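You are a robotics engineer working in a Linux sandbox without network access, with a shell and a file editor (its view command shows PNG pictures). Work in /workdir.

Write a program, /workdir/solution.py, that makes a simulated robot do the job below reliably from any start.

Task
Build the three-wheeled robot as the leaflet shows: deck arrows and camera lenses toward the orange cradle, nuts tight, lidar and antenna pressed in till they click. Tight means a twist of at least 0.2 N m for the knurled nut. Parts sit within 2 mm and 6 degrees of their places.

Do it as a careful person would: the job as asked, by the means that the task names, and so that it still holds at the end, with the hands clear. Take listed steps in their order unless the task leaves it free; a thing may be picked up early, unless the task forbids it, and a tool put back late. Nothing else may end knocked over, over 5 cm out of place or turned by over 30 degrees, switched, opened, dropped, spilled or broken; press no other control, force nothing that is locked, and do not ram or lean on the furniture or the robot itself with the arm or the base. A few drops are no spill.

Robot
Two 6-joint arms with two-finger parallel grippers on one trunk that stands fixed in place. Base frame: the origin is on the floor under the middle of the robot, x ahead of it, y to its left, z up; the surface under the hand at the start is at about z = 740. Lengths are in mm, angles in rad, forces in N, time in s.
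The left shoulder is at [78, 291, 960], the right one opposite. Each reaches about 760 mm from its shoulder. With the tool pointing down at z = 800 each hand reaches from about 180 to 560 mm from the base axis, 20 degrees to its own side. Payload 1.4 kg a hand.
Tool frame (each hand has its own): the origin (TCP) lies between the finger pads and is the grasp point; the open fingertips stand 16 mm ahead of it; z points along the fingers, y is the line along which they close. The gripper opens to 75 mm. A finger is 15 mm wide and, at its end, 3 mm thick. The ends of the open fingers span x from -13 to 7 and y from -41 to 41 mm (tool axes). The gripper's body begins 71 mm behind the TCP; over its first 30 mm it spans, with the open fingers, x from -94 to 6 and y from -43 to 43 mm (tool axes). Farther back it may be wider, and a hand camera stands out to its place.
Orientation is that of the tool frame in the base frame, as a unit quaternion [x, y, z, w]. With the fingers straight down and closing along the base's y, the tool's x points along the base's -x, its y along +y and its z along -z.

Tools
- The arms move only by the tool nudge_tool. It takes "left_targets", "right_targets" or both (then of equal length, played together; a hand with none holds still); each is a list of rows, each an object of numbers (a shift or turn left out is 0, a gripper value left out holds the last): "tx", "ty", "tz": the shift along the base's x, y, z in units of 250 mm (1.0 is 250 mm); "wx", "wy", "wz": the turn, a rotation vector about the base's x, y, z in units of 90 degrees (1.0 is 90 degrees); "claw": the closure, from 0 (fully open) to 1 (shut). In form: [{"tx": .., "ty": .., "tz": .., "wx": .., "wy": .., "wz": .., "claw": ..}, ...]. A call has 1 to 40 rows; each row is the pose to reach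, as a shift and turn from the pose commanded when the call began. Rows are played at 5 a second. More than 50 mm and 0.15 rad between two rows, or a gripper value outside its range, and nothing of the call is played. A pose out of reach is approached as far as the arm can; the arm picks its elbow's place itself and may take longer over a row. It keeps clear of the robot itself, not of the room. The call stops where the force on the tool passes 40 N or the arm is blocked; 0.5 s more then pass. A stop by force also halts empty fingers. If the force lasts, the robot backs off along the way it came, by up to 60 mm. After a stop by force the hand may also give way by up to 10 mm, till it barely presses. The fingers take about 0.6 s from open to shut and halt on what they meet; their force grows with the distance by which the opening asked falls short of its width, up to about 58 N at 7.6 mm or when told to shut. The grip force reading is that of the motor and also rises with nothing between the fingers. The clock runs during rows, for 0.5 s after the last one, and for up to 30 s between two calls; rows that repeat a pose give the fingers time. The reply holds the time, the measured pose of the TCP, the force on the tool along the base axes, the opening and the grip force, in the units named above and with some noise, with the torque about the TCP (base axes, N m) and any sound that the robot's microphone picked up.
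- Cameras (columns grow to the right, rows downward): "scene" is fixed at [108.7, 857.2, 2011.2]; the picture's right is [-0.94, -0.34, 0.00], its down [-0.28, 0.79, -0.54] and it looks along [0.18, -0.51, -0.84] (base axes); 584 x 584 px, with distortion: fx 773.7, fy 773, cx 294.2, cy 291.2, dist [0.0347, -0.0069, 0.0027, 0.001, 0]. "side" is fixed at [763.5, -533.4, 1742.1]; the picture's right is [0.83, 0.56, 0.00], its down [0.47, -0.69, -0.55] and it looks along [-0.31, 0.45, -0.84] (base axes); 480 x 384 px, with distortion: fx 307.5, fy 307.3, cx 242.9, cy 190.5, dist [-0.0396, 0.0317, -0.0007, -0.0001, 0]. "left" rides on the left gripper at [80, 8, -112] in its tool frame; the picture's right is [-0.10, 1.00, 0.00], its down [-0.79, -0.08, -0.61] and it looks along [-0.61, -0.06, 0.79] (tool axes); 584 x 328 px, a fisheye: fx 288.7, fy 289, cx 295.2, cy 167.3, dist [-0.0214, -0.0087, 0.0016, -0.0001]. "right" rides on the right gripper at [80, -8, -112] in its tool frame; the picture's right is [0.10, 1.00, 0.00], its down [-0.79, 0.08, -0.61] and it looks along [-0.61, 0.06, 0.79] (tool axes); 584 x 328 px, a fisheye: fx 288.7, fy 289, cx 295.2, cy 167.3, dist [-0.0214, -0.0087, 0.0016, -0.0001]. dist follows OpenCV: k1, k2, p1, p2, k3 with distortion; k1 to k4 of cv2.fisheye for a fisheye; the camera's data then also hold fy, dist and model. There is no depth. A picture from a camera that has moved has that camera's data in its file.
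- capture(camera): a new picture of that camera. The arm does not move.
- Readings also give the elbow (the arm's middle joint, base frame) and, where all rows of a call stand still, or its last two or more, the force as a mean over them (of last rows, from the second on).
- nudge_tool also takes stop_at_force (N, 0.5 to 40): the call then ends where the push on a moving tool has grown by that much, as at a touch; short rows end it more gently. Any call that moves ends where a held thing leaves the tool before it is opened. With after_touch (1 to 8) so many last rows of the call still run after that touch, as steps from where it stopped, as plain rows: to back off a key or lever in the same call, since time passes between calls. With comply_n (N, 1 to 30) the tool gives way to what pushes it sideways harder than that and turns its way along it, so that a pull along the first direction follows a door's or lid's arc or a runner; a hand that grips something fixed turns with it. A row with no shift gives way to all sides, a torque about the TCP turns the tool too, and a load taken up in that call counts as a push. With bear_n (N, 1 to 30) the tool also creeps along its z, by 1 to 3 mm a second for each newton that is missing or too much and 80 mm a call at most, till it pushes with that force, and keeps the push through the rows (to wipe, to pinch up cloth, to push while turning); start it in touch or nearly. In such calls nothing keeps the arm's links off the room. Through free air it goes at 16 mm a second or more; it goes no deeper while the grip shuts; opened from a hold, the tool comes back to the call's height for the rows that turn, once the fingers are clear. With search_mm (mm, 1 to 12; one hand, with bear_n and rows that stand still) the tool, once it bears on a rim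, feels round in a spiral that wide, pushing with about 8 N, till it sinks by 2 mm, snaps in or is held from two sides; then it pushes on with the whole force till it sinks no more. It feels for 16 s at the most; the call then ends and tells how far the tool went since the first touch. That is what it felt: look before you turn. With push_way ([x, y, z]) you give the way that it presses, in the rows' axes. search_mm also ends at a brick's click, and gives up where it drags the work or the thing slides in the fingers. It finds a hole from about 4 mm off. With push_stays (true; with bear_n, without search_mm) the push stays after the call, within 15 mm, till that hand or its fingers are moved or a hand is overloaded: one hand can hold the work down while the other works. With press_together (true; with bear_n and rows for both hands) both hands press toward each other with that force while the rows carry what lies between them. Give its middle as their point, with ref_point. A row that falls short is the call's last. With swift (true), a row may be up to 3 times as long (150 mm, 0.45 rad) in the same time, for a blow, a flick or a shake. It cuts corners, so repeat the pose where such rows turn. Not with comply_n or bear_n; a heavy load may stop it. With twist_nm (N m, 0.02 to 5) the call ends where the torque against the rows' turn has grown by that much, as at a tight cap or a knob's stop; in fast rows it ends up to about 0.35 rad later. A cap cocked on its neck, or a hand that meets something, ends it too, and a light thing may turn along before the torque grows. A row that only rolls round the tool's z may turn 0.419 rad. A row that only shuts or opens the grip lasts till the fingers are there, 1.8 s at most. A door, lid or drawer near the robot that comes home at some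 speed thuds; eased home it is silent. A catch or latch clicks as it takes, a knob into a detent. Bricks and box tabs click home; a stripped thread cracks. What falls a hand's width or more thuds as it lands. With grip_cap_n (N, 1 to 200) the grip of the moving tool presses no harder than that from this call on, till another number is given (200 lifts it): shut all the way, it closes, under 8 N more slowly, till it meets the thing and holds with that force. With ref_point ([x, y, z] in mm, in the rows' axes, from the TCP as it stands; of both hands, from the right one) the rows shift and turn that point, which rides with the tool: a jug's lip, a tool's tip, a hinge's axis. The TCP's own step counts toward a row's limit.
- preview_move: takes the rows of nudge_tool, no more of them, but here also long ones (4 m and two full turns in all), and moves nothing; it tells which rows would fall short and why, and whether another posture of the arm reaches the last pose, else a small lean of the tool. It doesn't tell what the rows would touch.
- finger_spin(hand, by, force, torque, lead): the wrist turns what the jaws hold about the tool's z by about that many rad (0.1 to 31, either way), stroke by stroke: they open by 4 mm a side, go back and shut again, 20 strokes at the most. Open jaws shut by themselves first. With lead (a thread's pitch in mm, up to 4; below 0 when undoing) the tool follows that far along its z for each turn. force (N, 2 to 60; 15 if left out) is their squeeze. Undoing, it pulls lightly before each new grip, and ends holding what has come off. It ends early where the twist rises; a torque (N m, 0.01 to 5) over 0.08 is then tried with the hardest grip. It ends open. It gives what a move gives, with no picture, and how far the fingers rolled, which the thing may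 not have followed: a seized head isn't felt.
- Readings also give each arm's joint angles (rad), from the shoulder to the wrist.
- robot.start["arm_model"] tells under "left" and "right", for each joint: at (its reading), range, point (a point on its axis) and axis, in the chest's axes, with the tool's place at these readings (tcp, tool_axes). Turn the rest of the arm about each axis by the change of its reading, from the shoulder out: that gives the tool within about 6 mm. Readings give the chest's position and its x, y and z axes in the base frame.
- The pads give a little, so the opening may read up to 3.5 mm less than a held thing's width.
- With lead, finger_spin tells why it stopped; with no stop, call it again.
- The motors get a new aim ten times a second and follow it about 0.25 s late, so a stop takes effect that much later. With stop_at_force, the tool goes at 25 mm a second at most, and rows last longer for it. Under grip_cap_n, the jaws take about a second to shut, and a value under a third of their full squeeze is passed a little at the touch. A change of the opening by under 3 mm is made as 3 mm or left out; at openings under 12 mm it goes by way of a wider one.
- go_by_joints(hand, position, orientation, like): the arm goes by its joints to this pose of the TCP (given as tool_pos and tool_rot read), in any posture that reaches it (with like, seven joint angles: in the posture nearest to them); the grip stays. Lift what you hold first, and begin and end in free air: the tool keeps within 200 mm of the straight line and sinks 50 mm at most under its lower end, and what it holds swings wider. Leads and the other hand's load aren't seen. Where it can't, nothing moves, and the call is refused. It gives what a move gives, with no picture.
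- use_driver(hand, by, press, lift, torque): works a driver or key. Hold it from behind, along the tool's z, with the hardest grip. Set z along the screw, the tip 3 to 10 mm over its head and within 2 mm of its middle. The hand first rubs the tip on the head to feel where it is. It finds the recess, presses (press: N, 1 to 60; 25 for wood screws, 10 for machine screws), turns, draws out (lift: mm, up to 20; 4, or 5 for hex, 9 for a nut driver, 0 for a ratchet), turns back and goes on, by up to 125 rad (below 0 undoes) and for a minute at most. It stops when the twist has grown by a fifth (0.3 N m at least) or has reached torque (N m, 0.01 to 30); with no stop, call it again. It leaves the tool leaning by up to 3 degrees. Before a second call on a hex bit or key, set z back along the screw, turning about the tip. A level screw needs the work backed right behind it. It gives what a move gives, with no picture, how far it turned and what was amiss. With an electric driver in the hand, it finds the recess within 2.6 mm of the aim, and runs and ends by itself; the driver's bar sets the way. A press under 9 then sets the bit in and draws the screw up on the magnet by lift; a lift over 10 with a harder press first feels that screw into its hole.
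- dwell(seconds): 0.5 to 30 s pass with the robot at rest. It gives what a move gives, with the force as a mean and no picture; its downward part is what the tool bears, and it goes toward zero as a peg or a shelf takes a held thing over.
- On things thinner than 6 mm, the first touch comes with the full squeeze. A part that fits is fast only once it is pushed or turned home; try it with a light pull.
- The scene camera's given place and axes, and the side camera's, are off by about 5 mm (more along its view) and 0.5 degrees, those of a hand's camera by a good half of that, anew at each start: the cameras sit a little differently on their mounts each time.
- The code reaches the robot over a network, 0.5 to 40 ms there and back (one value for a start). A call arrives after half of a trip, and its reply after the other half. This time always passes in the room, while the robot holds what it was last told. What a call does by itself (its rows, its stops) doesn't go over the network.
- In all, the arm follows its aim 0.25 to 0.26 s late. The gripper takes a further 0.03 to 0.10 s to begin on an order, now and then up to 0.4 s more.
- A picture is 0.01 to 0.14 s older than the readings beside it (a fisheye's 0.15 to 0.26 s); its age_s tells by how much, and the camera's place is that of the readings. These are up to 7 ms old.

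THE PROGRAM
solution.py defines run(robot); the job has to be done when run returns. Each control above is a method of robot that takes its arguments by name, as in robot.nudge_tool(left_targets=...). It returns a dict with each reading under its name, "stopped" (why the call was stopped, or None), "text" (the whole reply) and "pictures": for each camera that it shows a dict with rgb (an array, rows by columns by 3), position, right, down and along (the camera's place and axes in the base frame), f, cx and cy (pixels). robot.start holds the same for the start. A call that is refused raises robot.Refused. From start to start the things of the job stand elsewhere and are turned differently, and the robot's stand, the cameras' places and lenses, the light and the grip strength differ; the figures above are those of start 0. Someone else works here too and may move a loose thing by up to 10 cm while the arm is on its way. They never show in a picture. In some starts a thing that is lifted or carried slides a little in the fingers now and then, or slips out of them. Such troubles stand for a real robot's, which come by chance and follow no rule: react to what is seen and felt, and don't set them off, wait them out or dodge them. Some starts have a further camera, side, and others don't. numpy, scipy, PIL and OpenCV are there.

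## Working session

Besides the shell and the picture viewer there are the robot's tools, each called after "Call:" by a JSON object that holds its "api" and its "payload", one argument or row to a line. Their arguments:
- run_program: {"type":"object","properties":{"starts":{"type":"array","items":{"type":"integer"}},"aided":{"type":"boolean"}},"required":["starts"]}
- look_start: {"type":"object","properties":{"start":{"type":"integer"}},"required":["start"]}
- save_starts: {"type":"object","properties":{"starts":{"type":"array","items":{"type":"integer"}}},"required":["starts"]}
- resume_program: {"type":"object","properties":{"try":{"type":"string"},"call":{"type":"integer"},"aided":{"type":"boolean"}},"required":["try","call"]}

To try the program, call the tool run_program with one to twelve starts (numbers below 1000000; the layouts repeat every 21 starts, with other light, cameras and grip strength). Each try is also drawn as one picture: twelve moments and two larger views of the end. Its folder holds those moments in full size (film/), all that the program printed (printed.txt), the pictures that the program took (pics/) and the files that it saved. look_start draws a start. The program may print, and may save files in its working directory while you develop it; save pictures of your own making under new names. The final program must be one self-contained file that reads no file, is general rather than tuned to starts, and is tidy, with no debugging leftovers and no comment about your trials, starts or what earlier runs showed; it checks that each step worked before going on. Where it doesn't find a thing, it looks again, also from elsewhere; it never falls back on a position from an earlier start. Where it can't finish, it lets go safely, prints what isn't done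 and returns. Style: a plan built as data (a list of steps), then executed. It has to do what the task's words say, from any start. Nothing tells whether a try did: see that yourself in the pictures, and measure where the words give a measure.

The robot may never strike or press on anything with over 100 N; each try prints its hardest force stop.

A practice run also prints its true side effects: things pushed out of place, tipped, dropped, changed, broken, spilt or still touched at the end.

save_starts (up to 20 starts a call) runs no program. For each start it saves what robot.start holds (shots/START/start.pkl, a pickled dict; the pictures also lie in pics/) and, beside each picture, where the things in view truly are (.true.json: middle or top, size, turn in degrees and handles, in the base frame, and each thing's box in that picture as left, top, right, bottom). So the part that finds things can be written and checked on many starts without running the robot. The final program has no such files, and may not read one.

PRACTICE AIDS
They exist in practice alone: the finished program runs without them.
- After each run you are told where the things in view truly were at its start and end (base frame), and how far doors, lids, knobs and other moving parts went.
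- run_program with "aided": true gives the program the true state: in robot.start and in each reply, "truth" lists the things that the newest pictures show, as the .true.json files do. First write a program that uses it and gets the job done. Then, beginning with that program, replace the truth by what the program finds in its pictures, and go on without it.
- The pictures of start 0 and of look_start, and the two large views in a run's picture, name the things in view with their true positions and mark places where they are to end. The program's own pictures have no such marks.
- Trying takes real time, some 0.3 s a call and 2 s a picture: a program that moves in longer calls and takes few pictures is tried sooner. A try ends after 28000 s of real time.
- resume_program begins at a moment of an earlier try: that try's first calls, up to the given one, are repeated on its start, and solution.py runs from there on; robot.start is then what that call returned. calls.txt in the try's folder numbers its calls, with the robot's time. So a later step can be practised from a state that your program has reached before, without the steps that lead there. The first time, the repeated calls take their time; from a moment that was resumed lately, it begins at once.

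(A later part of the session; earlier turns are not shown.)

```bash
cd /workdir && wc -l src/*.py && cat src/j_hands.py
```

```text
   153 src/a_math.py
   136 src/b_shapes.py
   187 src/c_parts.py
   514 src/d_vision.py
   224 src/e_search.py
   262 src/f_arm.py
   149 src/g_space.py
   194 src/h_eyes.py
   285 src/i_grasps.py
   601 src/j_hands.py
    37 src/k_plan.py
  2742 total
# ---------------------------------------------------------------- handling

WEIGHTS = {"drive": 1.4, "battery": 1.2, "lower": 0.9, "upper": 0.8, "lidar": 0.8, "computer": 0.5, "stereo": 0.5, "nut": 0.4}
LEAD, TIGHT, BIT = 1 / (2 * np.pi), 0.29, radians(18)
FORCES = (5, 11, 17, 23, 28, 32, 35)
SNUG, LOOSE = spread(0.8, 0.8, 0.6, 1.2, 1.2, 1.5), spread(1.5, 1.5, 4, 3, 3, 3)
SLIDES = spread(0.5, 0.1, 0.5, 0.3, 1.2, 0.3), spread(2.5, 0.3, 2.5, 1.5, 5, 1.5), spread(7, 1, 7, 3, 18, 3)


def outline(half_x, half_y, z=0):
    return np.array([(x, y, z) for x in (-half_x, half_x) for y in (-half_y, half_y)])


def circle(radius, z=0, turns=ROUND):
    return carry(turns, [(-radius, 0, z)])[:, 0]


# The points with which a part meets its seat, and how much lower than the last the first of them is held on the way in.
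# A part that goes over a stud leans the other way.
FEET = {"drive": (outline(13.5, 17.5, -14.5), 3.6), "battery": (outline(17.6, 35.5), 3.6), "computer": (outline(16.5, 27.6), 3.2),
        "stereo": (outline(11.3, 32.3), 3.2), "lidar": (circle(9), 1.2), "antenna": (circle(3.2, -8), 0.5),
        "short": (circle(3, -15), -0.5), "long": (circle(3, -25), -0.5), "nut": (circle(3), -0.4),
        **{kind: (circle(STUD_OUT, 0, THIRDS), 2.0) for kind in DECKS}}


@dataclass
class Step:
    """One part and its seat: a frame on the base part, and how far above it the part begins to engage."""
    kind: str
    base: str
    frame: np.ndarray
    entry: float
    drops: tuple = (0,)
    finish: str = "rest"
    catch: float = 3.8


def right(miss):
    """Whether a part that is this far from its seat counts as sitting in it."""
    return norm(miss[:2]) < 1.7 and miss[2] > -1.7 and norm(miss[3:]) < radians(4.5)


class Hands:
    """Picks parts up, sets them down and seats them."""

    def __init__(self, eyes):
        self.eyes, self.rig, self.sight, self.planner = eyes, eyes.rig, eyes.sight, Planner(eyes.rig)

    def tool_for(self, body, frame):
        """The pose of the tool that puts the part that it holds at this frame."""
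        return frame @ inverse(self.sight.belief.values[body])

    def spare(self, arm, body, tool, width, most):
        """The opening that leaves the fingers as much room beside the part as beside all else."""
        openings = np.minimum(width + 2 * np.arange(3.5, most + 0.1, 0.5), OPEN)
        postures, space = arm.joints_for(np.array([backed(tool, height) for height in (0, 12, 25)])), Space(arm, skip=[body])
        room = [min(space.gaps(arm.balls(postures, opening, loaded=False), floor=1).min() + 1.5, (opening - width) / 2)
                for opening in openings]
        return openings[np.argmax(room)]

    def overlap(self, body, tool):
        """How far the fingertips reach down beside the part."""
        skin = carry(self.sight.where(body), body.shape.skin)
        tips = carry(tool, [(-5, 0, 15), (7, 0, 15)])
        return skin[norm((skin - tips[0])[:, :2], axis=1) < 30, 2].max(initial=0) - tips[:, 2].min()

    def reach(self, arm, body, grasp, width):
        """Brings the open fingers down beside the part; tells whether it stayed where it was meanwhile."""
        def goal():
            return self.sight.where(body) @ grasp

        opening = self.spare(arm, body, goal(), width, 8)
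        travel(arm, arm.joints_for(backed(goal(), HOVER)), opening)
        if not self.eyes.check(self.eyes.shoot(arm.hand), body):
            return False
        spare = (opening - width) / 2
        weights = np.diag(1 / np.array([2, min(2, spare / 3), 3, 0.04, 0.06, 0.04])) @ twist_axes(goal()).T
        above = np.clip(self.overlap(body, goal()) + 6, 10, HOVER - 8)
        arm.follow(arm.line(backed(goal(), above)), pace=20)
        if not self.eyes.check(self.eyes.shoot(arm.hand), body):
            return False
        arm.settle(backed(goal(), above), weights, 4)
        arm.follow(arm.line(goal(), 5), pace=10, touching=True)
        note("pick miss", twist_between(arm.tool, goal()) @ twist_axes(goal()) * np.repeat([1, 57.3], 3), "above", above, "opening", opening)  #dbg
        arm.settle(goal(), np.diag(1 / np.array([2.5, 2.5, 2.2, 0.05, 0.07, 0.05])) @ twist_axes(goal()).T, 3, touching=True)
        if norm(twist_between(arm.tool, goal())[:3]) > 5.5:
            raise Trouble(f"the fingers do not get down beside the {body.name}")
        return True

    def pick(self, body, move):
        """Grips the part; tells whether it stayed where it was till then."""
        arm = move.arm
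        if not self.reach(arm, body, move.grasp, move.width):
            return False
        arm.relax()
        arm.grip(0)
        note("gripped", arm.opening, move.width, self.rig.reply[arm.hand + "_gripper_force"])  #dbg
        if not max(SHUT, move.width - 4.5) < arm.opening < move.width + 3.5:
            raise Trouble(f"the fingers do not hold the {body.name} as meant")
        self.sight.attach(body, arm.hand, move.grasp)
        arm.friction.weigh(WEIGHTS.get(body.kind, 0.2))
        return True

    def let_go(self, arm, rise, cov):
        body = arm.load
        opening = self.spare(arm, body, arm.tool, arm.opening, 5)
        arm.relax()
        self.sight.release(body, cov)
        arm.friction.weigh(0)
        arm.grip(opening)
        arm.rise(max(rise, self.overlap(body, arm.tool) + 8))

    def set_down(self, arm, frame):
        """Puts the part on the bench and sees where it stays; a drive unit may roll a little on its wheel."""
        body = arm.load
        travel(arm, arm.joints_for(shift(z=HOVER) @ self.tool_for(body, frame)))
        self.see(arm, [arm.hand])
        arm.follow(arm.line(shift(z=6) @ self.tool_for(body, frame)), pace=20)
        arm.follow(arm.line(shift(z=-4) @ self.tool_for(body, frame), 4), pace=5, touching=True)
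        note("set down", twist_between(self.sight.where(body), frame) * np.repeat([1, 57.3], 3))  #dbg
        rolling = np.r_[23 * np.cross(frame[:3, 0], UP), frame[:3, 0]] * radians(14) * (body.kind == "drive")
        self.let_go(arm, HOVER, spread(2, 2, 2, 3, 3, 3) + np.outer(rolling, rolling))
        self.eyes.check(self.eyes.shoot(arm.hand), body)

    def pinch(self, body, arm, grasp, width, way):
        """Draws the part along this way by its nearest end."""
        if self.reach(arm, body, grasp, width):
            opening = arm.opening
            arm.relax()
            arm.grip(0)
            note("pinched", arm.opening, width)  #dbg
            if arm.opening > SHUT:
                arm.follow(arm.line(pose(at=way + 2 * UP) @ arm.tool), pace=15, touching=True)
                self.sight.nudge([body], way, np.zeros((6, 6)))
                arm.relax()
            arm.grip(opening)
            arm.rise(HOVER)

    def paw(self, body, arm, rest, way):
        """Draws the part along this way under the light push of one finger."""
        travel(arm, arm.joints_for(shift(z=HOVER) @ self.sight.where(body) @ rest), PAW_OPENING)
        if self.eyes.check(self.eyes.shoot(arm.hand), body):
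            tool, force = self.sight.where(body) @ rest, 1 + 3.5 * WEIGHTS.get(body.kind, 0.2)
            arm.follow(arm.line(shift(z=12) @ tool), pace=15)
            arm.settle(shift(z=10) @ tool, np.diag(1 / np.array([2.5, 2.5, 4, 0.1, 0.1, 0.1])), 3)
            for goal in (tool, pose(at=way) @ tool):
                arm.follow(arm.line(shift(z=-3) @ goal, 6), pace=8, touching=True, push=force * arm.give(goal[:3, 3]))
                note("paw at", twist_between(goal, arm.tool)[:3], self.rig.reply[arm.hand + "_force"])  #dbg
            self.sight.nudge([body], way, np.zeros((6, 6)))
            arm.follow(arm.line(shift(z=HOVER) @ arm.tool), pace=15)

    def drag(self, body, whim):
        """Draws a part that no grasp reaches nearer over the bench, and finds it again."""
        if haul := self.planner.haul(body, whim):
            self.pinch(body, *haul)
        elif haul := self.planner.paw(body, whim):
            self.paw(body, *haul)
        if body in self.sight.bodies:
            self.eyes.keep(0)
            self.eyes.relocate([body])
        if not haul:
            raise Trouble(f"no hand gets hold of the {body.name}")

    # ---- seating

    def seat_frame(self, step):
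        return self.sight.where(self.eyes.parts(step.base)[0]) @ step.frame

    def wheel_way(self, step):
        """The way to a drive unit's wheel, which hangs lower than its foot and has to pass outside the cradle."""
        return self.seat_frame(step)[:3, 0] * (step.kind == "drive")

    def seat_frames(self, step):
        """All frames at which the part may be let go, and what each costs for each arm, which feels its way in outward."""
        seat, turns, drops = self.seat_frame(step), KINDS[step.kind].turns, np.array(step.drops)
        against = [[40 * max(arm.outward(seat[:3, 3]) @ self.wheel_way(step) - 0.55, 0)] for arm in self.rig.arms.values()]
        return (shift(z=drops)[:, None] @ seat @ turns).reshape(-1, 4, 4), np.repeat(drops / 24, len(turns)) + against

    def miss(self, body, step):
        """The twist from the part to its seat, turns that don't matter aside."""
        frame, seat, turns = self.sight.where(body), self.seat_frame(step), KINDS[step.kind].turns
        if len(turns) < len(ROUND):
            return min((twist_between(frame, goal) for goal in seat @ turns), key=lambda twist: norm(twist[3:]))
        axis = frame[:3, 2] * (np.sign(frame[2, 2]) if len(turns) > len(ROUND) else 1)
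        lean = np.cross(axis, seat[:3, 2])
        return np.r_[seat[:3, 3] - frame[:3, 3], unit(lean) * np.arctan2(norm(lean), axis @ seat[:3, 2])]

    def aligned(self, body, step, height, twist=np.zeros(6)):
        """The pose of the tool that holds the part square over its seat, this far up, but for a twist about its foot."""
        seat, foot = twisted(self.sight.where(body), self.miss(body, step)), self.foot(body, step)
        return self.tool_for(body, twisted(shift(z=height) @ seat, twist_at(self.sight.where(body)[:3, 3] - foot) @ twist))

    def foot(self, body, step):
        return self.sight.where(body)[:3, 3] + UP * FEET[step.kind][0][0, 2]

    def height(self, body, step):
        return -self.miss(body, step)[2]

    def engaged(self, body, step):
        """Whether the part is in its seat or on its stud, if not all the way down."""
        miss = self.miss(body, step)
        return norm(miss[:2]) < 4 and -4 < -miss[2] < step.entry - 2 and norm(miss[3:]) < radians(10)

    def lean(self, step, way):
        """The turn that dips the part's leading corner, so that it finds the seat first and stops at its far wall."""
        feet, dip = FEET[step.kind]
        feet = (feet * (1, 1, 0)) @ self.seat_frame(step)[:3, :3].T
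        slope = np.linalg.pinv(feet)[:, (feet @ way).argmax()]
        return np.cross(UP, slope) * dip / np.ptp(feet @ slope)

    def watch(self, arm, step, way):
        """Brings the other hand's camera to where it sees the seat from another side; gives the cameras to look with."""
        other, target = self.rig.other(arm), carry(self.seat_frame(step), (0, 0, step.entry + SHAPES[step.kind].corners[:, 2].min()))
        view = self.sight.where(self.eyes.album[-1])[:3, 2] * (1, 1, 0)
        try:
            space = Space.beside(other, way)
            other.follow(Space.beside(other).route(space.viewpoint(target, 190, 330, 32, unlike=[unit(view)])))
            return arm.hand, other.hand
        except Trouble:
            return arm.hand,

    def see(self, arm, cameras):
        """Measures the part that the hand holds with these cameras; it has slid only if that fits clearly better."""
        if arm.opening < SHUT:
            raise Trouble(f"the {arm.load.name} has slipped out of the fingers")
        sight, body, pictures, trials = self.sight, arm.load, [self.eyes.shoot(camera) for camera in cameras], []
        prior = sight.belief
        for doubt, order in itertools.product(SLIDES, itertools.permutations(pictures)):
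            sight.belief = prior.copy()
            sight.loosen_grip(body, doubt)
            shares = [sight.fit(picture, body, 0.42) for picture in order]
            slid = norm(carry(sight.belief.values[body] - prior.values[body], body.shape.corners), axis=1).mean()
            found = np.mean([max(share, 0.3) ** 3 for share in shares if share is not None] or [1]) ** (1 / 3)
            trials.append((found - min(slid / 60, 0.25), sight.belief))
            note("  see", shares, slid, trials[-1][0])  #dbg
            if trials[-1][0] > 0.78 + 0.08 * (len(cameras) == 1):
                break
        sight.belief = max(trials, key=lambda trial: trial[0])[1]

    def approach(self, arm, step, cameras):
        """Brings the part just over its seat and a little short of it, moving outward last."""
        body, out = arm.load, arm.outward(self.seat_frame(step)[:3, 3])
        wheel = self.wheel_way(step)
        lean, level = self.lean(step, out - 3 * wheel), step.entry + abs(FEET[step.kind][1]) / 2 + 3

        def leaning(height, ahead):
            """The tool's pose at this height and this far out, with as much of the lean as the arm reaches."""
            for share in (1, 0.6, 0.3, 0):
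                if np.isfinite(arm.strain(arm.joints_for(self.aligned(body, step, level, np.r_[3 * out, share * lean])))):
                    break
            return self.aligned(body, step, height, np.r_[ahead * out + wheel * max(2 - ahead * out @ wheel, 0), share * lean])

        for _ in range(3):
            arm.follow(arm.line(leaning(level + 5, -6)), pace=10)
            note("hover", self.state(arm, step))  #dbg
            if self.height(body, step) > level:
                break
        self.see(arm, cameras)
        goal = leaning(level, -2.5)
        arm.follow(arm.line(goal), pace=6)
        span = norm(FEET[step.kind][0][0, :2]) * (len(KINDS[step.kind].turns) < len(ROUND))
        weights = np.vstack([np.r_[np.cross(UP, out), 0, 0, 0] / 2, np.r_[0, 0, 0, out] / 0.025, np.r_[0, 0, 0, UP] * span / 0.45])
        arm.settle(goal, weights @ twist_at(self.foot(body, step) - arm.tool[:3, 3]), 3, usable=(0, 4, 5))
        note("approach", self.state(arm, step), "lean", np.degrees(lean))  #dbg

    def state(self, arm, step):  #dbg
        m, out = self.miss(arm.load, step), arm.outward(self.seat_frame(step)[:3, 3])  #dbg
        m = -twist_at(self.foot(arm.load, step) - self.sight.where(arm.load)[:3, 3]) @ m  #dbg
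        return np.r_[m[:3] @ out, m[:3] @ np.cross(UP, out), m[2] - step.entry, np.degrees(m[3:])]  #dbg

    def rub(self, arm, step, level, depth, advance):
        """Rubs the part from side to side under a light push, and outward, till it sinks this deep under the level it rides on."""
        body, foot = arm.load, self.foot(arm.load, step)
< truncated lines 287-341 >
...t(body, step)) @ arm.tool), pace=8, touching=True)
            self.see(arm, cameras)
        raise Trouble(f"the {body.name} does not go into its seat")

    def lower(self, arm, step, height, cameras):
        """Straightens the part and slides it down its seat to this height, in strides that grow as long as it follows.

        A spacer wedges on its stud if the soft wrist gives way, so for it the aims lead by a push straight down.
        """
        body, stalls = arm.load, 0
        stride, force, end = (4, 3, height - 1) if step.kind in SPACERS else (14, 0, height - 4)
        while stalls < 5:
            start, push = self.height(body, step), (force + 2 * stalls) * arm.give(self.foot(body, step))
            stride = min(stride, start - end)
            arm.follow(arm.line(self.aligned(body, step, start - stride), 6), pace=8, touching=True, push=push)
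            now = self.height(body, step)
            note("down", self.state(arm, step), now, "to", height, "stride", stride, "lag", np.degrees(arm.aim - arm.reading))  #dbg
            if now < height + 2.5:
                return
            if start - now > max(0.4 * stride, 1.5):
                stride = min(2 * stride, 30)
                continue
            stride, stalls = 8, stalls + 1
            if stalls % 2:
                self.rub(arm, step, now - 2.5, 0, 0)
            else:
                self.see(arm, cameras)

    def centre(self, arm, step, cameras, clicks):
        """Takes the part off the walls of its pocket, in which it has some play, and presses it home if it sits tight."""
        body = arm.load
        self.see(arm, cameras)
        note("centre", self.miss(body, step) * np.repeat([1, 57.3], 3))  #dbg
        high = self.height(body, step) > 1.2
        if norm(self.miss(body, step)[:2]) > 1.1:
            weights = np.diag(1 / np.array([1.2, 1.2, 2.5, 0.04, 0.04, 0.04])) @ twist_at(self.foot(body, step) - arm.tool[:3, 3])
            arm.settle(self.aligned(body, step, 1.8), weights, 6, touching=True)
            note("centred", self.miss(body, step) * np.repeat([1, 57.3], 3))  #dbg
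        for forces in (FORCES[:2], FORCES[1:4], FORCES[2:6]):
            if high:
                self.press(arm, self.foot(body, step), clicks, forces)
                cameras = [arm.hand]
                self.see(arm, cameras)
                high = self.height(body, step) > 1.5
                note("pressed", self.miss(body, step) * np.repeat([1, 57.3], 3))  #dbg
        return cameras

    def press(self, arm, point, clicks, forces=FORCES):
        """Pushes straight down at this point, harder and harder, till there have been more than so many clicks."""
        park(self.rig.other(arm))
        push = arm.give(point)
        start = arm.reading + arm.friction.lag(arm.joints, np.sign(push) * (abs(push) > 2e-4))
        for force in forces:
            if self.rig.clicks == clicks:
                arm.send([start + push * force] * 2, pace=20)
                note("press", force, arm.tool[:3, 3], "F", self.rig.reply[arm.hand + "_force"], self.rig.reply[arm.hand + "_ft_torque"], "lag", np.degrees(arm.aim - arm.reading), self.rig.clicks - clicks)  #dbg
        arm.send([start], pace=35)

    def push(self, arm, body, clicks):
        """Presses on the part's top with the tips of the shut fingers."""
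        arm.grip(0)
        top = carry(self.sight.where(body), (0, 0, body.shape.corners[:, 2].max()))
        tool = pose(arm.tool[:3, :3], top) @ shift(-1, 0, -15)
        arm.follow(arm.line(shift(z=8) @ tool), pace=15)
        arm.follow(arm.line(shift(z=-4) @ tool, 4), pace=6, touching=True)
        self.press(arm, top, clicks)
        arm.rise(HOVER)

    def screw(self, body, step, whim):
        """Turns the nut down stroke by stroke with a light grip, near the end bit by bit, and tightens it once it bears."""
        stroke = self.planner.stroke(body, self.seat_frame(step), whim)
        arm, span, angle, idle = stroke.arm, stroke.span, stroke.entry, [0.08]
        first = stroke.first  #dbg

        def tools(angles, opening):
            lifts = stroke.lift * (opening == NUT_FREE) * np.clip(np.array(angles) / BIT - 1.2, 0, 1)
            feet = pose(at=self.sight.where(body)[:3, 3]) @ shift(z=np.maximum(lifts - self.height(body, step), 0))
            return feet @ turn("z", -np.array(angles)) @ stroke.first

        def swing(end, opening):
            """Turns the hand round the nut to this angle; gives the twist that is felt there."""
            nonlocal angle
            angles, angle = np.linspace(angle, end, 40), end
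            steps = abs(np.diff([angles / BIT, arm.joints_for(tools(angles, opening))[:, 2] / BEND])).max(0)
            rows = np.r_[0, steps.cumsum() / 0.55]
            angles = np.interp(np.linspace(0, rows[-1], int(rows[-1] + 1.8)), rows, angles)
            arm.swing(arm.joints_for(tools(angles, opening)), opening)
            note("  swing", np.degrees(end), "h", self.height(body, step), "M", self.rig.reply[arm.hand + "_ft_torque"], arm.opening, self.rig.reply[arm.hand + "_gripper_force"], "lag", np.degrees(arm.aim - arm.reading), "off", twist_between(tools(end, opening), arm.tool)[:3] @ (turn("z", -end) @ pose(np.c_[np.cross(first[:3, 1], UP), first[:3, 1], UP]))[:3, :3])  #dbg
            if norm(twist_between(tools(end, opening), arm.tool)[:3]) > 11:
                raise Trouble(f"the fingers catch on something beside the {body.name}")
            return self.rig.reply[arm.hand + "_ft_torque"][2]

        def probe(opening):
            """The twist after one short stroke. The soft arm and pads limit it, so that it cannot strip the thread."""
            swing(0, NUT_FREE)
            arm.grip(opening)
            return swing(BIT, opening)

        def tighten():
            """Tells whether the nut withstands the twist asked for, twice running, under a firmer and firmer grip."""
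            empty, twists = probe(NUT_FREE), [0]
            for squeeze in (4.5, 6, 8, 8, 8, 8):
                twists.append(probe(NUT_WIDTH - squeeze) - empty)
                note("tighten", twists[-1])  #dbg
                if min(twists[-2:]) > TIGHT or twists[-1] < 0.1:
                    break
            arm.relax()
            arm.grip(NUT_FREE)
            return np.mean(sorted(twists)[-2:]) > TIGHT - 0.04 and twists[-1] > 0.2

        park(self.rig.other(arm))
        note("stroke", arm.hand, np.degrees(span), "lift", stroke.lift, "lean", np.degrees(np.arccos(-first[2, 2])), np.degrees(arm.joints_for(tools([0, span], 0))).round().tolist())  #dbg
        if not self.reach(arm, body, inverse(self.sight.where(body)) @ tools(angle, NUT_FREE), NUT_WIDTH):
            raise Trouble(f"the {body.name} is not on its stud")
        bears = self.height(body, step) < 0.7
        for count in range(int(8.5 / LEAD / span) + 4):
            if bears and tighten():
                break
            swing(0, NUT_FREE)
            if count % 3 == 2:
                self.eyes.jostle(0.2, 0.4)
                self.sight.fit(self.eyes.shoot(arm.hand), body, 0.4)
                note("height", self.height(body, step))  #dbg
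            bears = False
            while angle < span - 0.1 and not bears:
                height = self.height(body, step)
                turned = min(max((height - 0.6) / LEAD, 2 * BIT), span - angle)
                twist = swing(angle + turned, NUT_WIDTH - 2.4)
                self.sight.nudge([body], -0.9 * LEAD * turned * UP, spread(0.01, 0.01, 0.1, 0.01, 0.01, 0.01))
                idle += [twist] * int(height > 1)
                bears = twist > np.median(idle) + 0.1 + 0.06 * (height > 2)
            bears |= self.height(body, step) < -0.9
        else:
            raise Trouble(f"the {body.name} does not get tight")
        arm.rise(HOVER)
        self.eyes.jostle(0.7, 1.5)
        self.verify(body, step, [arm.hand])

    def verify(self, body, step, cameras, height=0):
        """Checks by eye, if need be from more sides, that the part sits in its seat or this far up on it."""
        sight, eyes = self.sight, self.eyes
        seat = inverse(self.seat_frame(step)) @ shift(z=height) @ twisted(sight.where(body), self.miss(body, step))
        pictures, body.seated = [eyes.shoot(camera) for camera in cameras], False

        def trial(prior, doubt):
            """The belief, the share of edges found and the miss, when the part may be this far from its place."""
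            sight.belief = prior.copy()
            sight.tie(body, eyes.parts(step.base)[0], self.seat_frame(step) @ seat, doubt)
            areas = np.array([sight.presence(picture, body)[1] for picture in pictures])
            shares = [(sight.fit(pictures[k], body, 0.3), areas[k] ** 0.5) for k in np.argsort(-areas) if areas[k] > 170]
            shares, weights = np.array([found for found in shares if found[0] is not None] or [(0, 1)]).T
            return sight.belief, np.average(shares, weights=weights), self.miss(body, step) + np.r_[height * UP, 0, 0, 0]

        for looks in range(3):
            if looks:
                target = carry(self.seat_frame(step), body.shape.middle)
                views = [unit(sight.where(old)[:3, 2] * (1, 1, 0)) for old in pictures]
                pictures.append(eyes.look(eyes.nearest_arm(target), target, 170, 300, 40, unlike=views))
            prior = sight.belief
            (snug, share, miss), (loose, best, far) = (trial(prior, doubt) for doubt in (SNUG, (1 + looks) ** 2 * LOOSE))
            note("verify", share, miss * np.repeat([1, 57.3], 3), best, far * np.repeat([1, 57.3], 3))  #dbg
            if share > 0.42 and right(miss) and (share > best - 0.08 or right(far)):
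                sight.belief, body.seated = snug, not height
                return
            sight.belief = prior
        sight.belief = loose
        if best < 0.4:
            eyes.relocate([body])
        raise Trouble(f"the {body.name} does not sit right")

    # ---- whole steps

    def candidates(self, step):
        """The loose parts of the step's kind, the nearest to the seat first."""
        bodies = [body for body in self.eyes.parts(step.kind) if not body.seated]
        if not bodies:
            self.eyes.survey()
            raise Trouble(f"the {KINDS[step.kind].name} was not to be seen")
        return sorted(bodies, key=lambda body: norm((self.sight.where(body) - self.seat_frame(step))[:3, 3]))

    def advance(self, step, clicks, whim):
        """Makes the next move toward the step's end; tells whether that is reached."""
        self.eyes.keep(0)
        self.eyes.hints = {step.kind: shift(z=np.arange(0, step.entry + 3, 3)) @ self.seat_frame(step)}
        bodies = self.candidates(step)
        body, engaged = bodies[0], self.engaged(bodies[0], step)
        if step.kind == "stereo" and body not in self.eyes.faced:
            self.eyes.face(body)
            return False
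        if engaged and step.finish == "screw":
            self.screw(body, step, whim)
            return True
        if engaged and right(self.miss(body, step)) and (step.finish in ("rest", "centre") or self.rig.clicks > clicks):
            self.verify(body, step, [])
            return True
        for body in bodies[:1] if engaged else bodies:
            if move := self.planner.plan(body, *self.seat_frames(step), step.entry + 14, whim):
                break
        else:
            self.drag(body, whim)
            return False
        note("move", move.arm.hand, move.width, move.final, move.target[:3, 3], np.degrees(move.arm.joints_for(self.sight.where(body) @ move.grasp)), np.degrees(move.arm.joints_for(move.target @ move.grasp)))  #dbg
        arm, cameras, drop = move.arm, [move.arm.hand], (move.target - self.seat_frame(step))[2, 3]
        if not self.pick(body, move):
            return False
        if not engaged:
            arm.rise(HOVER, pace=15)
            self.see(arm, [arm.hand])
            if not move.final:
                self.set_down(arm, move.target)
                return False
            cameras = self.insert(arm, step, move)
        if step.finish != "screw":
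            self.lower(arm, step, drop, cameras)
        if step.finish == "centre":
            cameras = self.centre(arm, step, cameras, clicks)
        if step.finish == "press":
            self.press(arm, self.foot(body, step), clicks)
        self.let_go(arm, max(step.entry + 12 - drop, 30), np.zeros((6, 6)))
        if step.finish == "push" and self.rig.clicks == clicks:
            self.push(arm, body, clicks)
        if step.finish in ("press", "push"):
            if self.rig.clicks == clicks:
                raise Trouble(f"the {body.name} does not click")
            cameras = [arm.hand]
        self.verify(body, step, cameras, drop * (step.finish == "screw"))
        if step.finish == "screw":
            self.screw(body, step, whim)
        return True

    def recover(self, step):
        """Leaves both hands empty and in free air, and every part's place known."""
        for arm in sorted(self.rig.arms.values(), key=lambda arm: bool(arm.load)):
            body = arm.load
            arm.reset()
            if body:
                arm.grip(0)
            if body and arm.opening > SHUT and self.engaged(body, step):
                self.let_go(arm, step.entry + 12, spread(1, 1, 3, 2, 2, 2))
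            elif body and arm.opening > SHUT:
                if Space(arm).clearance(arm.joints[None])[0] < 20:
                    arm.rise(HOVER, pace=15)
                self.see(arm, [arm.hand])
                self.set_down(arm, self.planner.spot_for(arm))
            elif body:
                self.sight.release(body, spread(3, 3, 3, 5, 5, 5))
                arm.friction.weigh(0)
                arm.rise(HOVER)
                self.eyes.keep(0)
                self.eyes.relocate([body])
            else:
                if Space(arm).clearance(arm.joints[None])[0] < 12:
                    arm.grip(min(arm.opening + 8, OPEN))
                    arm.rise(HOVER)
                with suppress(Trouble):
                    park(arm)

    def place(self, step):
        """Takes a part of the step's kind to its seat, if need be in several moves and after mishaps."""
        clicks, mishaps, sound = self.rig.clicks, 0, True
        for _ in range(24):
            try:
                if not sound:
                    self.eyes.jostle(1.5, 2)
                    self.recover(step)
                sound = True
                if self.advance(step, clicks, min(mishaps, 3)):
                    return
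            except self.rig.troubles as trouble:
                print(f"Trying again: {trouble}.")
                note("TROUBLE", trouble, "" if isinstance(trouble, Trouble) else traceback.format_exc())  #dbg
                mishaps, sound = mishaps + 1, False
                if mishaps > globals().get("MAX_MISHAPS", 99): break  #dbg
        raise Trouble(f"the {KINDS[step.kind].name} could not be fitted")
```

```bash
cd /workdir && cat src/k_plan.py && cat src/c_parts.py
```

```text
# ---------------------------------------------------------------- the job

PLAN = [
    *(Step("drive", "chassis", third @ shift(78, 0, 45), 11.4) for third in THIRDS),
    *(Step("short", "chassis", third @ shift(-STUD_OUT, 0, 45), 101, (0, 12, 24, 36)) for third in THIRDS),
    Step("lower", "chassis", shift(z=60), 71, (0, 10, 20)),
    Step("computer", "lower", shift(52.1, 0, 4), 7, finish="centre"),
    Step("battery", "lower", shift(-8.1, 0, 4), 12, finish="centre"),
    *(Step("long", "chassis", third @ shift(-STUD_OUT, 0, 89), 67, (0, 12, 24, 36)) for third in THIRDS),
    Step("upper", "chassis", shift(z=114), 17),
    *(Step("nut", "chassis", third @ shift(-STUD_OUT, 0, 118), 13, (6.7,), "screw") for third in THIRDS),
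    Step("antenna", "upper", shift(-30.2, 52, 12.6), 8, (2,), "press", 3),
    Step("lidar", "upper", shift(z=8.7), 8.3, (2,), "push", 3),
    Step("stereo", "upper", shift(57.9, 0, 4), 7, finish="centre"),
]


def run(robot):
    hands, todo = Hands(Eyes(Rig(robot))), list(PLAN)
    try:
        hands.eyes.calibrate()
        hands.eyes.survey()
        checkpoint(hands.eyes, "surveyed")  #dbg
        while todo:
            note("=== STEP", len(PLAN) - len(todo), todo[0].kind)  #dbg
            hands.place(todo[0])
            todo.pop(0)
            checkpoint(hands.eyes)  #dbg
    except hands.rig.troubles as trouble:
        print(f"Giving up: {trouble}.")
        note(traceback.format_exc())  #dbg
        with suppress(*hands.rig.troubles):
            hands.recover(todo[0])
    for arm in hands.rig.arms.values():
        with suppress(*hands.rig.troubles):
            park(arm)
    print("Not fitted: " + ", ".join(KINDS[step.kind].name for step in todo) if todo else "The robot is built.")
# ---------------------------------------------------------------- the kit, the station and the hand

STUD_OUT, STUD_TOP = 66.0, 131.0
THIRDS = turn("z", np.arange(3) * 2 * np.pi / 3)
STATION = turn("z", np.pi)
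LYING = turn("y", np.pi / 2)
BENCH_AREA = np.array([(-235, -620), (465, 615)])
DECK_RACKS = np.array([(45, 235, 12), (45, -235, 12)])


def hexagon(far, near):
    half = (near - far / 2) / np.sin(np.pi / 3)
    return np.vstack(carry(THIRDS, [(far, -half, 0), (far, half, 0)]))[:, :2]


def cradle(material):
    return [box(xs, (side * inner, side * 22.2), (29.9, 41.3), material) for side in (-1, 1)
            for xs, inner in (((59.9, 96.2), 18.7), ((59.9, 63.3), 14.1), ((92.7, 96.2), 14.1))]


def rim(middle, half_x, half_y, top, material):
    """A rectangular frame on a deck, given by its inner half sizes."""
    wall = 2.25
    x0, x1, y = middle - half_x, middle + half_x, half_y + wall
    return [box(xs, ys, (3.5, top), material) for xs, ys in (
        ((x0 - wall, x0), (-y, y)), ((x1, x1 + wall), (-y, y)),
        ((x0 - wall, x1 + wall), (half_y, y)), ((x0 - wall, x1 + wall), (-y, -half_y)))]


def deck(material, arrows):
    solids = [cylinder(86.05, 0, 3.5, material, sides=72),
              *threefold([cylinder(3.25, 1, 3.55, "hole", (-STUD_OUT, 0), sides=12)])]
    for x, y in arrows:
        solids += [prism([(x, y - 13.2), (x, y + 13.2), (x + 15.6, y)], 1, 3.6, "orange"),
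                   box((x - 10.3, x), (y - 4.8, y + 4.8), (1, 3.6), "orange")]
    return solids


def rollers():
    """The two staggered rows of barrels round a wheel's hub."""
    barrel = np.vstack([cylinder(5.1, 0, end, "rubber", top_radius=3.5, sides=12)[0] for end in (-8.2, 8.2)])
    return [(carry(turn("x", k * np.pi / 6) @ shift((35.7, 25.9)[k % 2], 22), barrel), "rubber") for k in range(12)]


def spacer(half, material):
    return [cylinder(7, -half, half, material), cylinder(3.05, -half - 0.05, half + 0.05, "hole", sides=12)]


# Sections of a finger: z, x from, x to, gap to the pad's plane, thickness at the front and at the back.
FINGER = np.array([(14.3, -4.6, 6.6, 0, 2.7, 2), (-12.4, -28.9, 6.6, 0.35, 7.5, 3), (-40, -60, 7.1, 2.1, 18.4, 7)])


def finger(side):
    sections = [[(front, side * gap, z), (front, side * thick, z), (back, side * gap, z), (back, side * thin, z)]
                for z, back, front, gap, thick, thin in FINGER]
    return [(np.array(a + b), "gripper") for a, b in zip(sections, sections[1:])]


def racks():
    """The racks on the bench, from the middle of the jig, in which the chassis' orange cradle points along -x."""
    solids = [box((-158, -121), (165, 385), (0, 16), "fixture"), box((-188, -163), (-406, -135), (0, 6), "fixture"),
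              box((-20, 110), (-408, -372), (0, 14.5), "fixture"), box((-25, 115), (-418, -360), (0, 4), "fixture")]
    solids += [box((-158, -121), (y + side * 18.7, y + side * 22.7), (16, 22), "fixture")
               for y in (190, 275, 360) for side in (-1, 1)]
    solids += [box((-5, 95), (y - 5, y + 5), (0, 12), "fixture") for y in (-280, -190, 190, 280)]
    solids += [cylinder(2.5, 6, 20, "steel", (-175, -155 - 46 * k), sides=8) for k in range(6)]
    return solids


CHASSIS = [prism(hexagon(96.7, 80), 25.9, 29.9, "plate"), *cradle("orange"), *threefold(cradle("black"))[6:],
           *threefold([cylinder(2.85, 29.9, 130.6, "steel", (-STUD_OUT, 0), sides=16)])]
JIG = [prism(hexagon(92.7, 75.8), 0, 25.9, "wood"),
       *threefold([box((-89.8, -81), (-14.75, 14.75), (26.4, 33.4), "dark"), box((-89.8, -75.8), (-14.75, 14.75), (0, 26.4), "wood")])]
SOLIDS = {
    "station": CHASSIS + JIG,
    "chassis": CHASSIS,
    "jig": JIG,
    "racks": racks(),
    "trunk": [box((-80, 167), (-433, 433), (798, 861), "unknown"), box((-80, 110), (-300, 300), (0, 798), "unknown"),
              cylinder(32, 861, 1900, "unknown", (-48, 0), sides=8),
              *(cylinder(46, 861, 985, "unknown", arm_base(hand)[:2], sides=8) for hand in HANDS)],
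    "leaflet": [box((0, 192), (-210, 210), (0, 3), "paper"),
                *moved(turn("y", radians(29.5)), [box((0, 3), (-210, 210), (1, 303), "paper")]),
                (np.array([(x, y, z) for x, z in ((6, 3), (190, 3), (125, 210)) for y in (-140, 140)], float), "unknown")],
    "drive": [box((-13.55, 13.55), (-17.55, 17.55), (-14.45, 14.45), "alloy"),
              *moved(LYING, [cylinder(11.9, -43.7, -13.55, "steel"), cylinder(11.9, -51.5, -43.7, "black"),
                             cylinder(18.2, 21.1, 40.5, "blue")]), *rollers()],
    "short": spacer(15, "ink"),
    "long": spacer(25, "red"),
    "lower": [*deck("teal", [(-12.8, -62.2), (-12.8, 62.2)]), *rim(-8.1, 18.95, 36.95, 16, "rim"),
              *rim(52.1, 17.95, 28.95, 11, "rim")],
    "upper": [*deck("white", [(-27.5, -50.1)]), *rim(57.9, 12.9, 33.9, 11, "black"),
              cylinder(18.5, 3.5, 17, "black", sides=32), cylinder(10.1, 3.5, 17.05, "hole"),
              cylinder(7.5, 3.5, 12.6, "brass", (-30.2, 52)), cylinder(3.6, 3.5, 12.65, "hole", (-30.2, 52), sides=12)],
    "nut": [cylinder(13.1, 6.3, 17, "brass"), cylinder(5.9, 0, 6.3, "brass"), cylinder(2.8, -0.05, 17.05, "hole", sides=12)],
    "battery": [box((-17.65, 17.65), (-35.5, 35.5), (0, 30), "yellow"), box((-12, 12), (-25, 25), (1, 30.1), "label")],
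    "computer": [box((-16.5, 16.5), (-27.6, 27.6), (0, 16.7), "purple"), box((-12.9, 12.9), (-22.5, 22.5), (16.7, 22), "fins")],
    "stereo": [box((-11.3, 11.3), (-32.3, 32.3), (0, 27.95), "case"), box((-11.25, 11.25), (-32.25, 32.25), (1, 28), "fixture"),
               box((0, 11.4), (-30, 30), (10.9, 25.5), "black")],
    "lidar": [cylinder(9.1, 0, 8.3, "black"), cylinder(24.65, 8.3, 22.3, "dark", sides=32),
              cylinder(23.1, 22.3, 43.35, "black", sides=32), cylinder(23.05, 23, 43.4, "dark", sides=32)],
    "antenna": [cylinder(3.2, -8, 0, "brass", sides=12), cylinder(6.2, 0, 24.4, "black", sides=16),
                cylinder(4.6, 24.4, 78, "black", top_radius=3.6, sides=16)],
    "finger+": finger(1),
    "finger-": finger(-1),
    "palm": [box((-98, 10), (-66, 66), (-75, -38), "unknown"), cylinder(33, -260, -75, "unknown", (-44, 0), sides=8),
             box((-20, 68), (-12, 12), (-122, -106), "unknown")],
}
SHAPES = {kind: Shape(solids) for kind, solids in SOLIDS.items()}

UPRIGHT = np.eye(4)[None]
SIDES = (*turn("x", radians([90, 270])), *turn("y", radians([90, 270])))
TUMBLES = (*SIDES, turn("x", np.pi))
ROUND = turn("z", np.arange(24) * np.pi / 12)
HALF_TURNS = turn("z", np.array([0, np.pi]))
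ROUND_BOTH_WAYS = np.concatenate([ROUND, ROUND @ turn("x", np.pi)])


@dataclass
class Kind:
    """What the bodies of one shape have in common: how they stand, the turns that don't matter, how they may fall."""
    name: str
    stances: np.ndarray
    turns: np.ndarray
    tumbles: tuple = ()
    tilts: float = radians(2)
    raised: float = 1.0
    swing: float = np.pi


KINDS = {
    "station": Kind("chassis in its jig", STATION[None], UPRIGHT),
    "leaflet": Kind("leaflet", UPRIGHT, UPRIGHT, tilts=radians(0.01), raised=0, swing=0.6),
    "lower": Kind("lower deck", UPRIGHT, UPRIGHT, tilts=radians(6)),
    "upper": Kind("upper deck", UPRIGHT, UPRIGHT, tilts=radians(6)),
    "battery": Kind("battery", UPRIGHT, HALF_TURNS, TUMBLES),
    "computer": Kind("computer", UPRIGHT, HALF_TURNS, TUMBLES),
    "drive": Kind("drive unit", turn("y", radians([-11.3, -11.3, -11.3, 0])) @ turn("x", radians([0, -16, 16, 0])),
                  UPRIGHT, tuple(turn("y", radians(-11.3)) @ SIDES[:2]), radians(9)),
    "lidar": Kind("lidar", turn("y", radians([0, 27])), ROUND, TUMBLES[::2], radians(5)),
    "antenna": Kind("antenna", np.array([np.eye(4), turn("y", radians(91))]), ROUND),
    "long": Kind("long spacer", np.array([np.eye(4), LYING]), ROUND_BOTH_WAYS, tilts=radians(6)),
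    "nut": Kind("nut", UPRIGHT, ROUND, TUMBLES[::2]),
    "stereo": Kind("stereo camera", UPRIGHT, UPRIGHT, TUMBLES),
    "short": Kind("short spacer", np.array([np.eye(4), LYING]), ROUND_BOTH_WAYS, tilts=radians(6)),
}


def finger_balls():
    """Balls (x, y, z, radius) that fill the finger on the side of +y, its pad at y = 0."""
    balls = []
    for z in (14.5, 11, 7, 3, -2, -8, -15, -23, -32, -42, -52):
        back = np.interp(-z, (-16, 12.4, 40, 52), (-5, -29, -60, -96))
        radius = np.interp(-z, (-16, 12.4, 40, 52), (1.5, 3.7, 9.2, 12))
        count = int((7 - back - 2 * radius) / max(4, 1.5 * radius)) + 2
        balls += [(x, radius, z, radius) for x in np.linspace(back + radius, 7 - radius, count)]
    return np.array(balls)


FINGER_BALLS = finger_balls()
PALM_BALLS = np.array([(x, y, -66, 12) for x in np.linspace(-85, -2, 6) for y in np.linspace(-32, 32, 5)]
                      + [(x, y, -88, 14) for x in np.linspace(-80, -8, 4) for y in (-29, 0, 29)]
                      + [(-44, 0, z, 31) for z in (-110, -135, -165)] + [(x, 0, -114, 7) for x in range(0, 70, 12)])


def hand_balls(hand, opening):
    """Balls that fill a hand, in its tool frame. They swell away from the tips, where the hand's place is less sure."""
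    one = FINGER_BALLS + (0, opening / 2, 0, 0)
    balls = np.vstack([one, one * (1, -1, 1, 1), PALM_BALLS, (82, -8 * SIDE[hand], -115, 16)])
    balls[:, 3] += 0.025 * np.maximum(np.hypot(balls[:, 0], balls[:, 2]) - 30, 0)
    return balls


def link_balls(hand, joints):
    """Balls along the wrist and the arm, in the base frame."""
    frames = arm_frames(hand, joints)
    along = [(3, [(-64, 0, 72, 40), (0, 0, 30, 38), (0, 0, 0, 42)]),
             (2, [(0, 0, 0, 50), (-55, 0, 45, 52), *((-60, 0, z, 44) for z in (100, 150, 200))]),
             (1, [(0, 0, 264 * u, 48) for u in (0.55, 0.78)])]
    return np.concatenate([placed(frames[link], np.array(balls, float)) for link, balls in along], -2)


def placed(frame, balls):
    middles = carry(frame, balls[:, :3])
    return np.concatenate([middles, np.broadcast_to(balls[:, 3:], middles.shape[:-1] + (1,))], -1)
```

```bash
cd /workdir && sed -n 280,348p src/j_hands.py; cat tmp/st1.py; cat tmp/ed.py
```

```text
        def off():
            miss = twist_at(self.foot(body, step) - self.sight.where(body)[:3, 3]) @ self.miss(body, step)
            return -miss[:3] @ out, -miss[:3] @ side

        press, clicks = arm.friction.lag(arm.joints, 1)[1] + radians(0.45), self.rig.clicks
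        aim = arm.reading + arm.friction.lag(arm.joints, np.array([0, 0, -0.8 * bool(advance), 0, 0, 0]))
        aim += slopes[2] * -2 / 1000 / STIFFNESS - off()[1] * across
        swing, last, heights, outs = 7, off(), [self.height(body, step)], [-np.inf] * 8
        for count in range(24):
            aloft = bool(advance) and heights[-1] > level + 0.5
            if aloft and count > 3 and heights[-3] - heights[-1] < 0.5:
                level, aloft, press = heights[-1], False, press - radians(0.24)
            press += radians(0.12) * (aloft and count > 0)
            fall = np.clip(heights[-1] - level - 0.5, 0, 6) if aloft else 1.5 * (heights[-1] < step.entry - 1.8)
            aim[1] = arm.reading[1] + press + fall / -ways[2, 1]
            aim += outward * advance * (np.clip(-2.5 - last[0], 0, 2) + (not aloft))
            arm.send([aim + (-1) ** count * swing * across + (-1) ** (count // 2) * radians(2) * about * (not aloft)], pace=4)
            now = off()
            heights.append(self.height(body, step))
            note("  rub", count, self.state(arm, step), "swing", swing, "lag", np.degrees(arm.aim - arm.reading))  #dbg
            if heights[-1] < level - depth or self.rig.clicks > clicks:
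                return norm(now) < 5
            outs.append(-np.inf if aloft else now[0])
            if now[0] > 3 or now[0] < outs[-9] + 0.6 or not advance and count > 4:
                break
            swing, last = np.clip(swing + 0.4 * (5.5 - abs(now[1] - last[1])) * (count > 0), 4, 12), now
        return False

    def insert(self, arm, step, move):
        """Carries the part over its seat and gets it started there; gives the cameras that see this."""
        body, drop = arm.load, (move.target - self.seat_frame(step))[2, 3]
        way = arm.joints_for(shift(z=np.linspace(step.entry + 14 - drop, 0, 4)) @ self.tool_for(body, move.target))
        if not np.isfinite(way).all():
            raise Trouble(f"the {body.name} is not held so that it reaches its seat")
        travel(arm, way[0])
        self.see(arm, [arm.hand])
        cameras = self.watch(arm, step, way[1:])
        for attempt in range(4):
            self.approach(arm, step, cameras)
            caught = self.rub(arm, step, step.entry, step.catch, 0.6)
            self.eyes.jostle(0.3, 0.5)
            if caught:
                return cameras
            self.see(arm, cameras)
            note("missed", self.state(arm, step))  #dbg
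            if self.engaged(body, step) and norm(self.miss(body, step)[:2]) < 2.5:
                return cameras
            arm.follow(arm.line(shift(z=step.entry + 8 - self.height(body, step)) @ arm.tool), pace=8, touching=True)
            self.see(arm, cameras)
        raise Trouble(f"the {body.name} does not go into its seat")

    def lower(self, arm, step, height, cameras):
        """Straightens the part and slides it down its seat to this height, in strides that grow as long as it follows.

        A spacer wedges on its stud if the soft wrist gives way, so for it the aims lead by a push straight down.
        """
        body, stalls = arm.load, 0
        stride, force, end = (4, 3, height - 1) if step.kind in SPACERS else (14, 0, height - 4)
        while stalls < 5:
            start, push = self.height(body, step), (force + 2 * stalls) * arm.give(self.foot(body, step))
            stride = min(stride, start - end)
            arm.follow(arm.line(self.aligned(body, step, start - stride), 6), pace=8, touching=True, push=push)
            now = self.height(body, step)
            note("down", self.state(arm, step), now, "to", height, "stride", stride, "lag", np.degrees(arm.aim - arm.reading))  #dbg
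            if now < height + 2.5:
                return
            if start - now > max(0.4 * stride, 1.5):
                stride = min(2 * stride, 30)
"""collects (sight, picture) snapshots that show the stereo camera closely, from replays of the last step"""
import sys,glob,re
SRC='/workdir/tmp/src_045'
exec(open('/workdir/dev/dv.py').read().replace("'/workdir/src/*.py'","SRC+'/*.py'")); ECHO=False
out=[]
orig=Eyes.shoot
for st in (274,275,277,278,280,282,283,286,288,291):
    run=f'045_{st}'; cp=int(re.search(r'\[(\d+) \d+s\] === STEP 18',open(rundir(run)+'/notes.txt').read())[1])
    L=tape(run); R=Replay(L,cp); eyes=state(run,cp); eyes.rig.robot=R; H=Hands(eyes); S=eyes.sight; shots=[]
    def shoot(self,camera):
        p=orig(self,camera); shots.append((R.i,p)); return p
    Eyes.shoot=shoot
    def flush():
        while shots:
            i,p=shots.pop(0); b=eyes.parts('stereo')
            if b and p in eyes.album and S.presence(p,b[0])[1]>900:
                R0=eyes.rig.robot; eyes.rig.robot=None
                twin=pickle.loads(pickle.dumps(None)); album=eyes.album; eyes.album=[p]
                out.append((st,i,freeze(eyes))); eyes.album=album; eyes.rig.robot=R0
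    keep={}
    for cls,name in ((Hands,'see'),(Hands,'verify'),(Eyes,'check')):
        keep[cls,name]=getattr(cls,name)
        def wrap(f):
            def g(self,*a,**kw):
                try: return f(self,*a,**kw)
                finally: flush()
            return g
        setattr(cls,name,wrap(getattr(cls,name)))
    try: H.place(PLAN[18])
    except (Replay.End,AssertionError) as e: print('ended',repr(e)[:80])
    for (cls,name),f in keep.items(): setattr(cls,name,f)
    print(st,R.i,len(out))
pickle.dump(out,open('/workdir/tmp/stereo.pkl','wb'))
def sub(f,a,b):
    f='/workdir/src/'+f if '/' not in f else f
    s=open(f).read(); assert s.count(a)==1,(f,s.count(a),a); open(f,'w').write(s.replace(a,b))
def between(f,a,b,new):
    f='/workdir/src/'+f if '/' not in f else f
    s=open(f).read(); i=s.index(a); j=s.index(b,i) if b else len(s); open(f,'w').write(s[:i]+new+s[j:])
```

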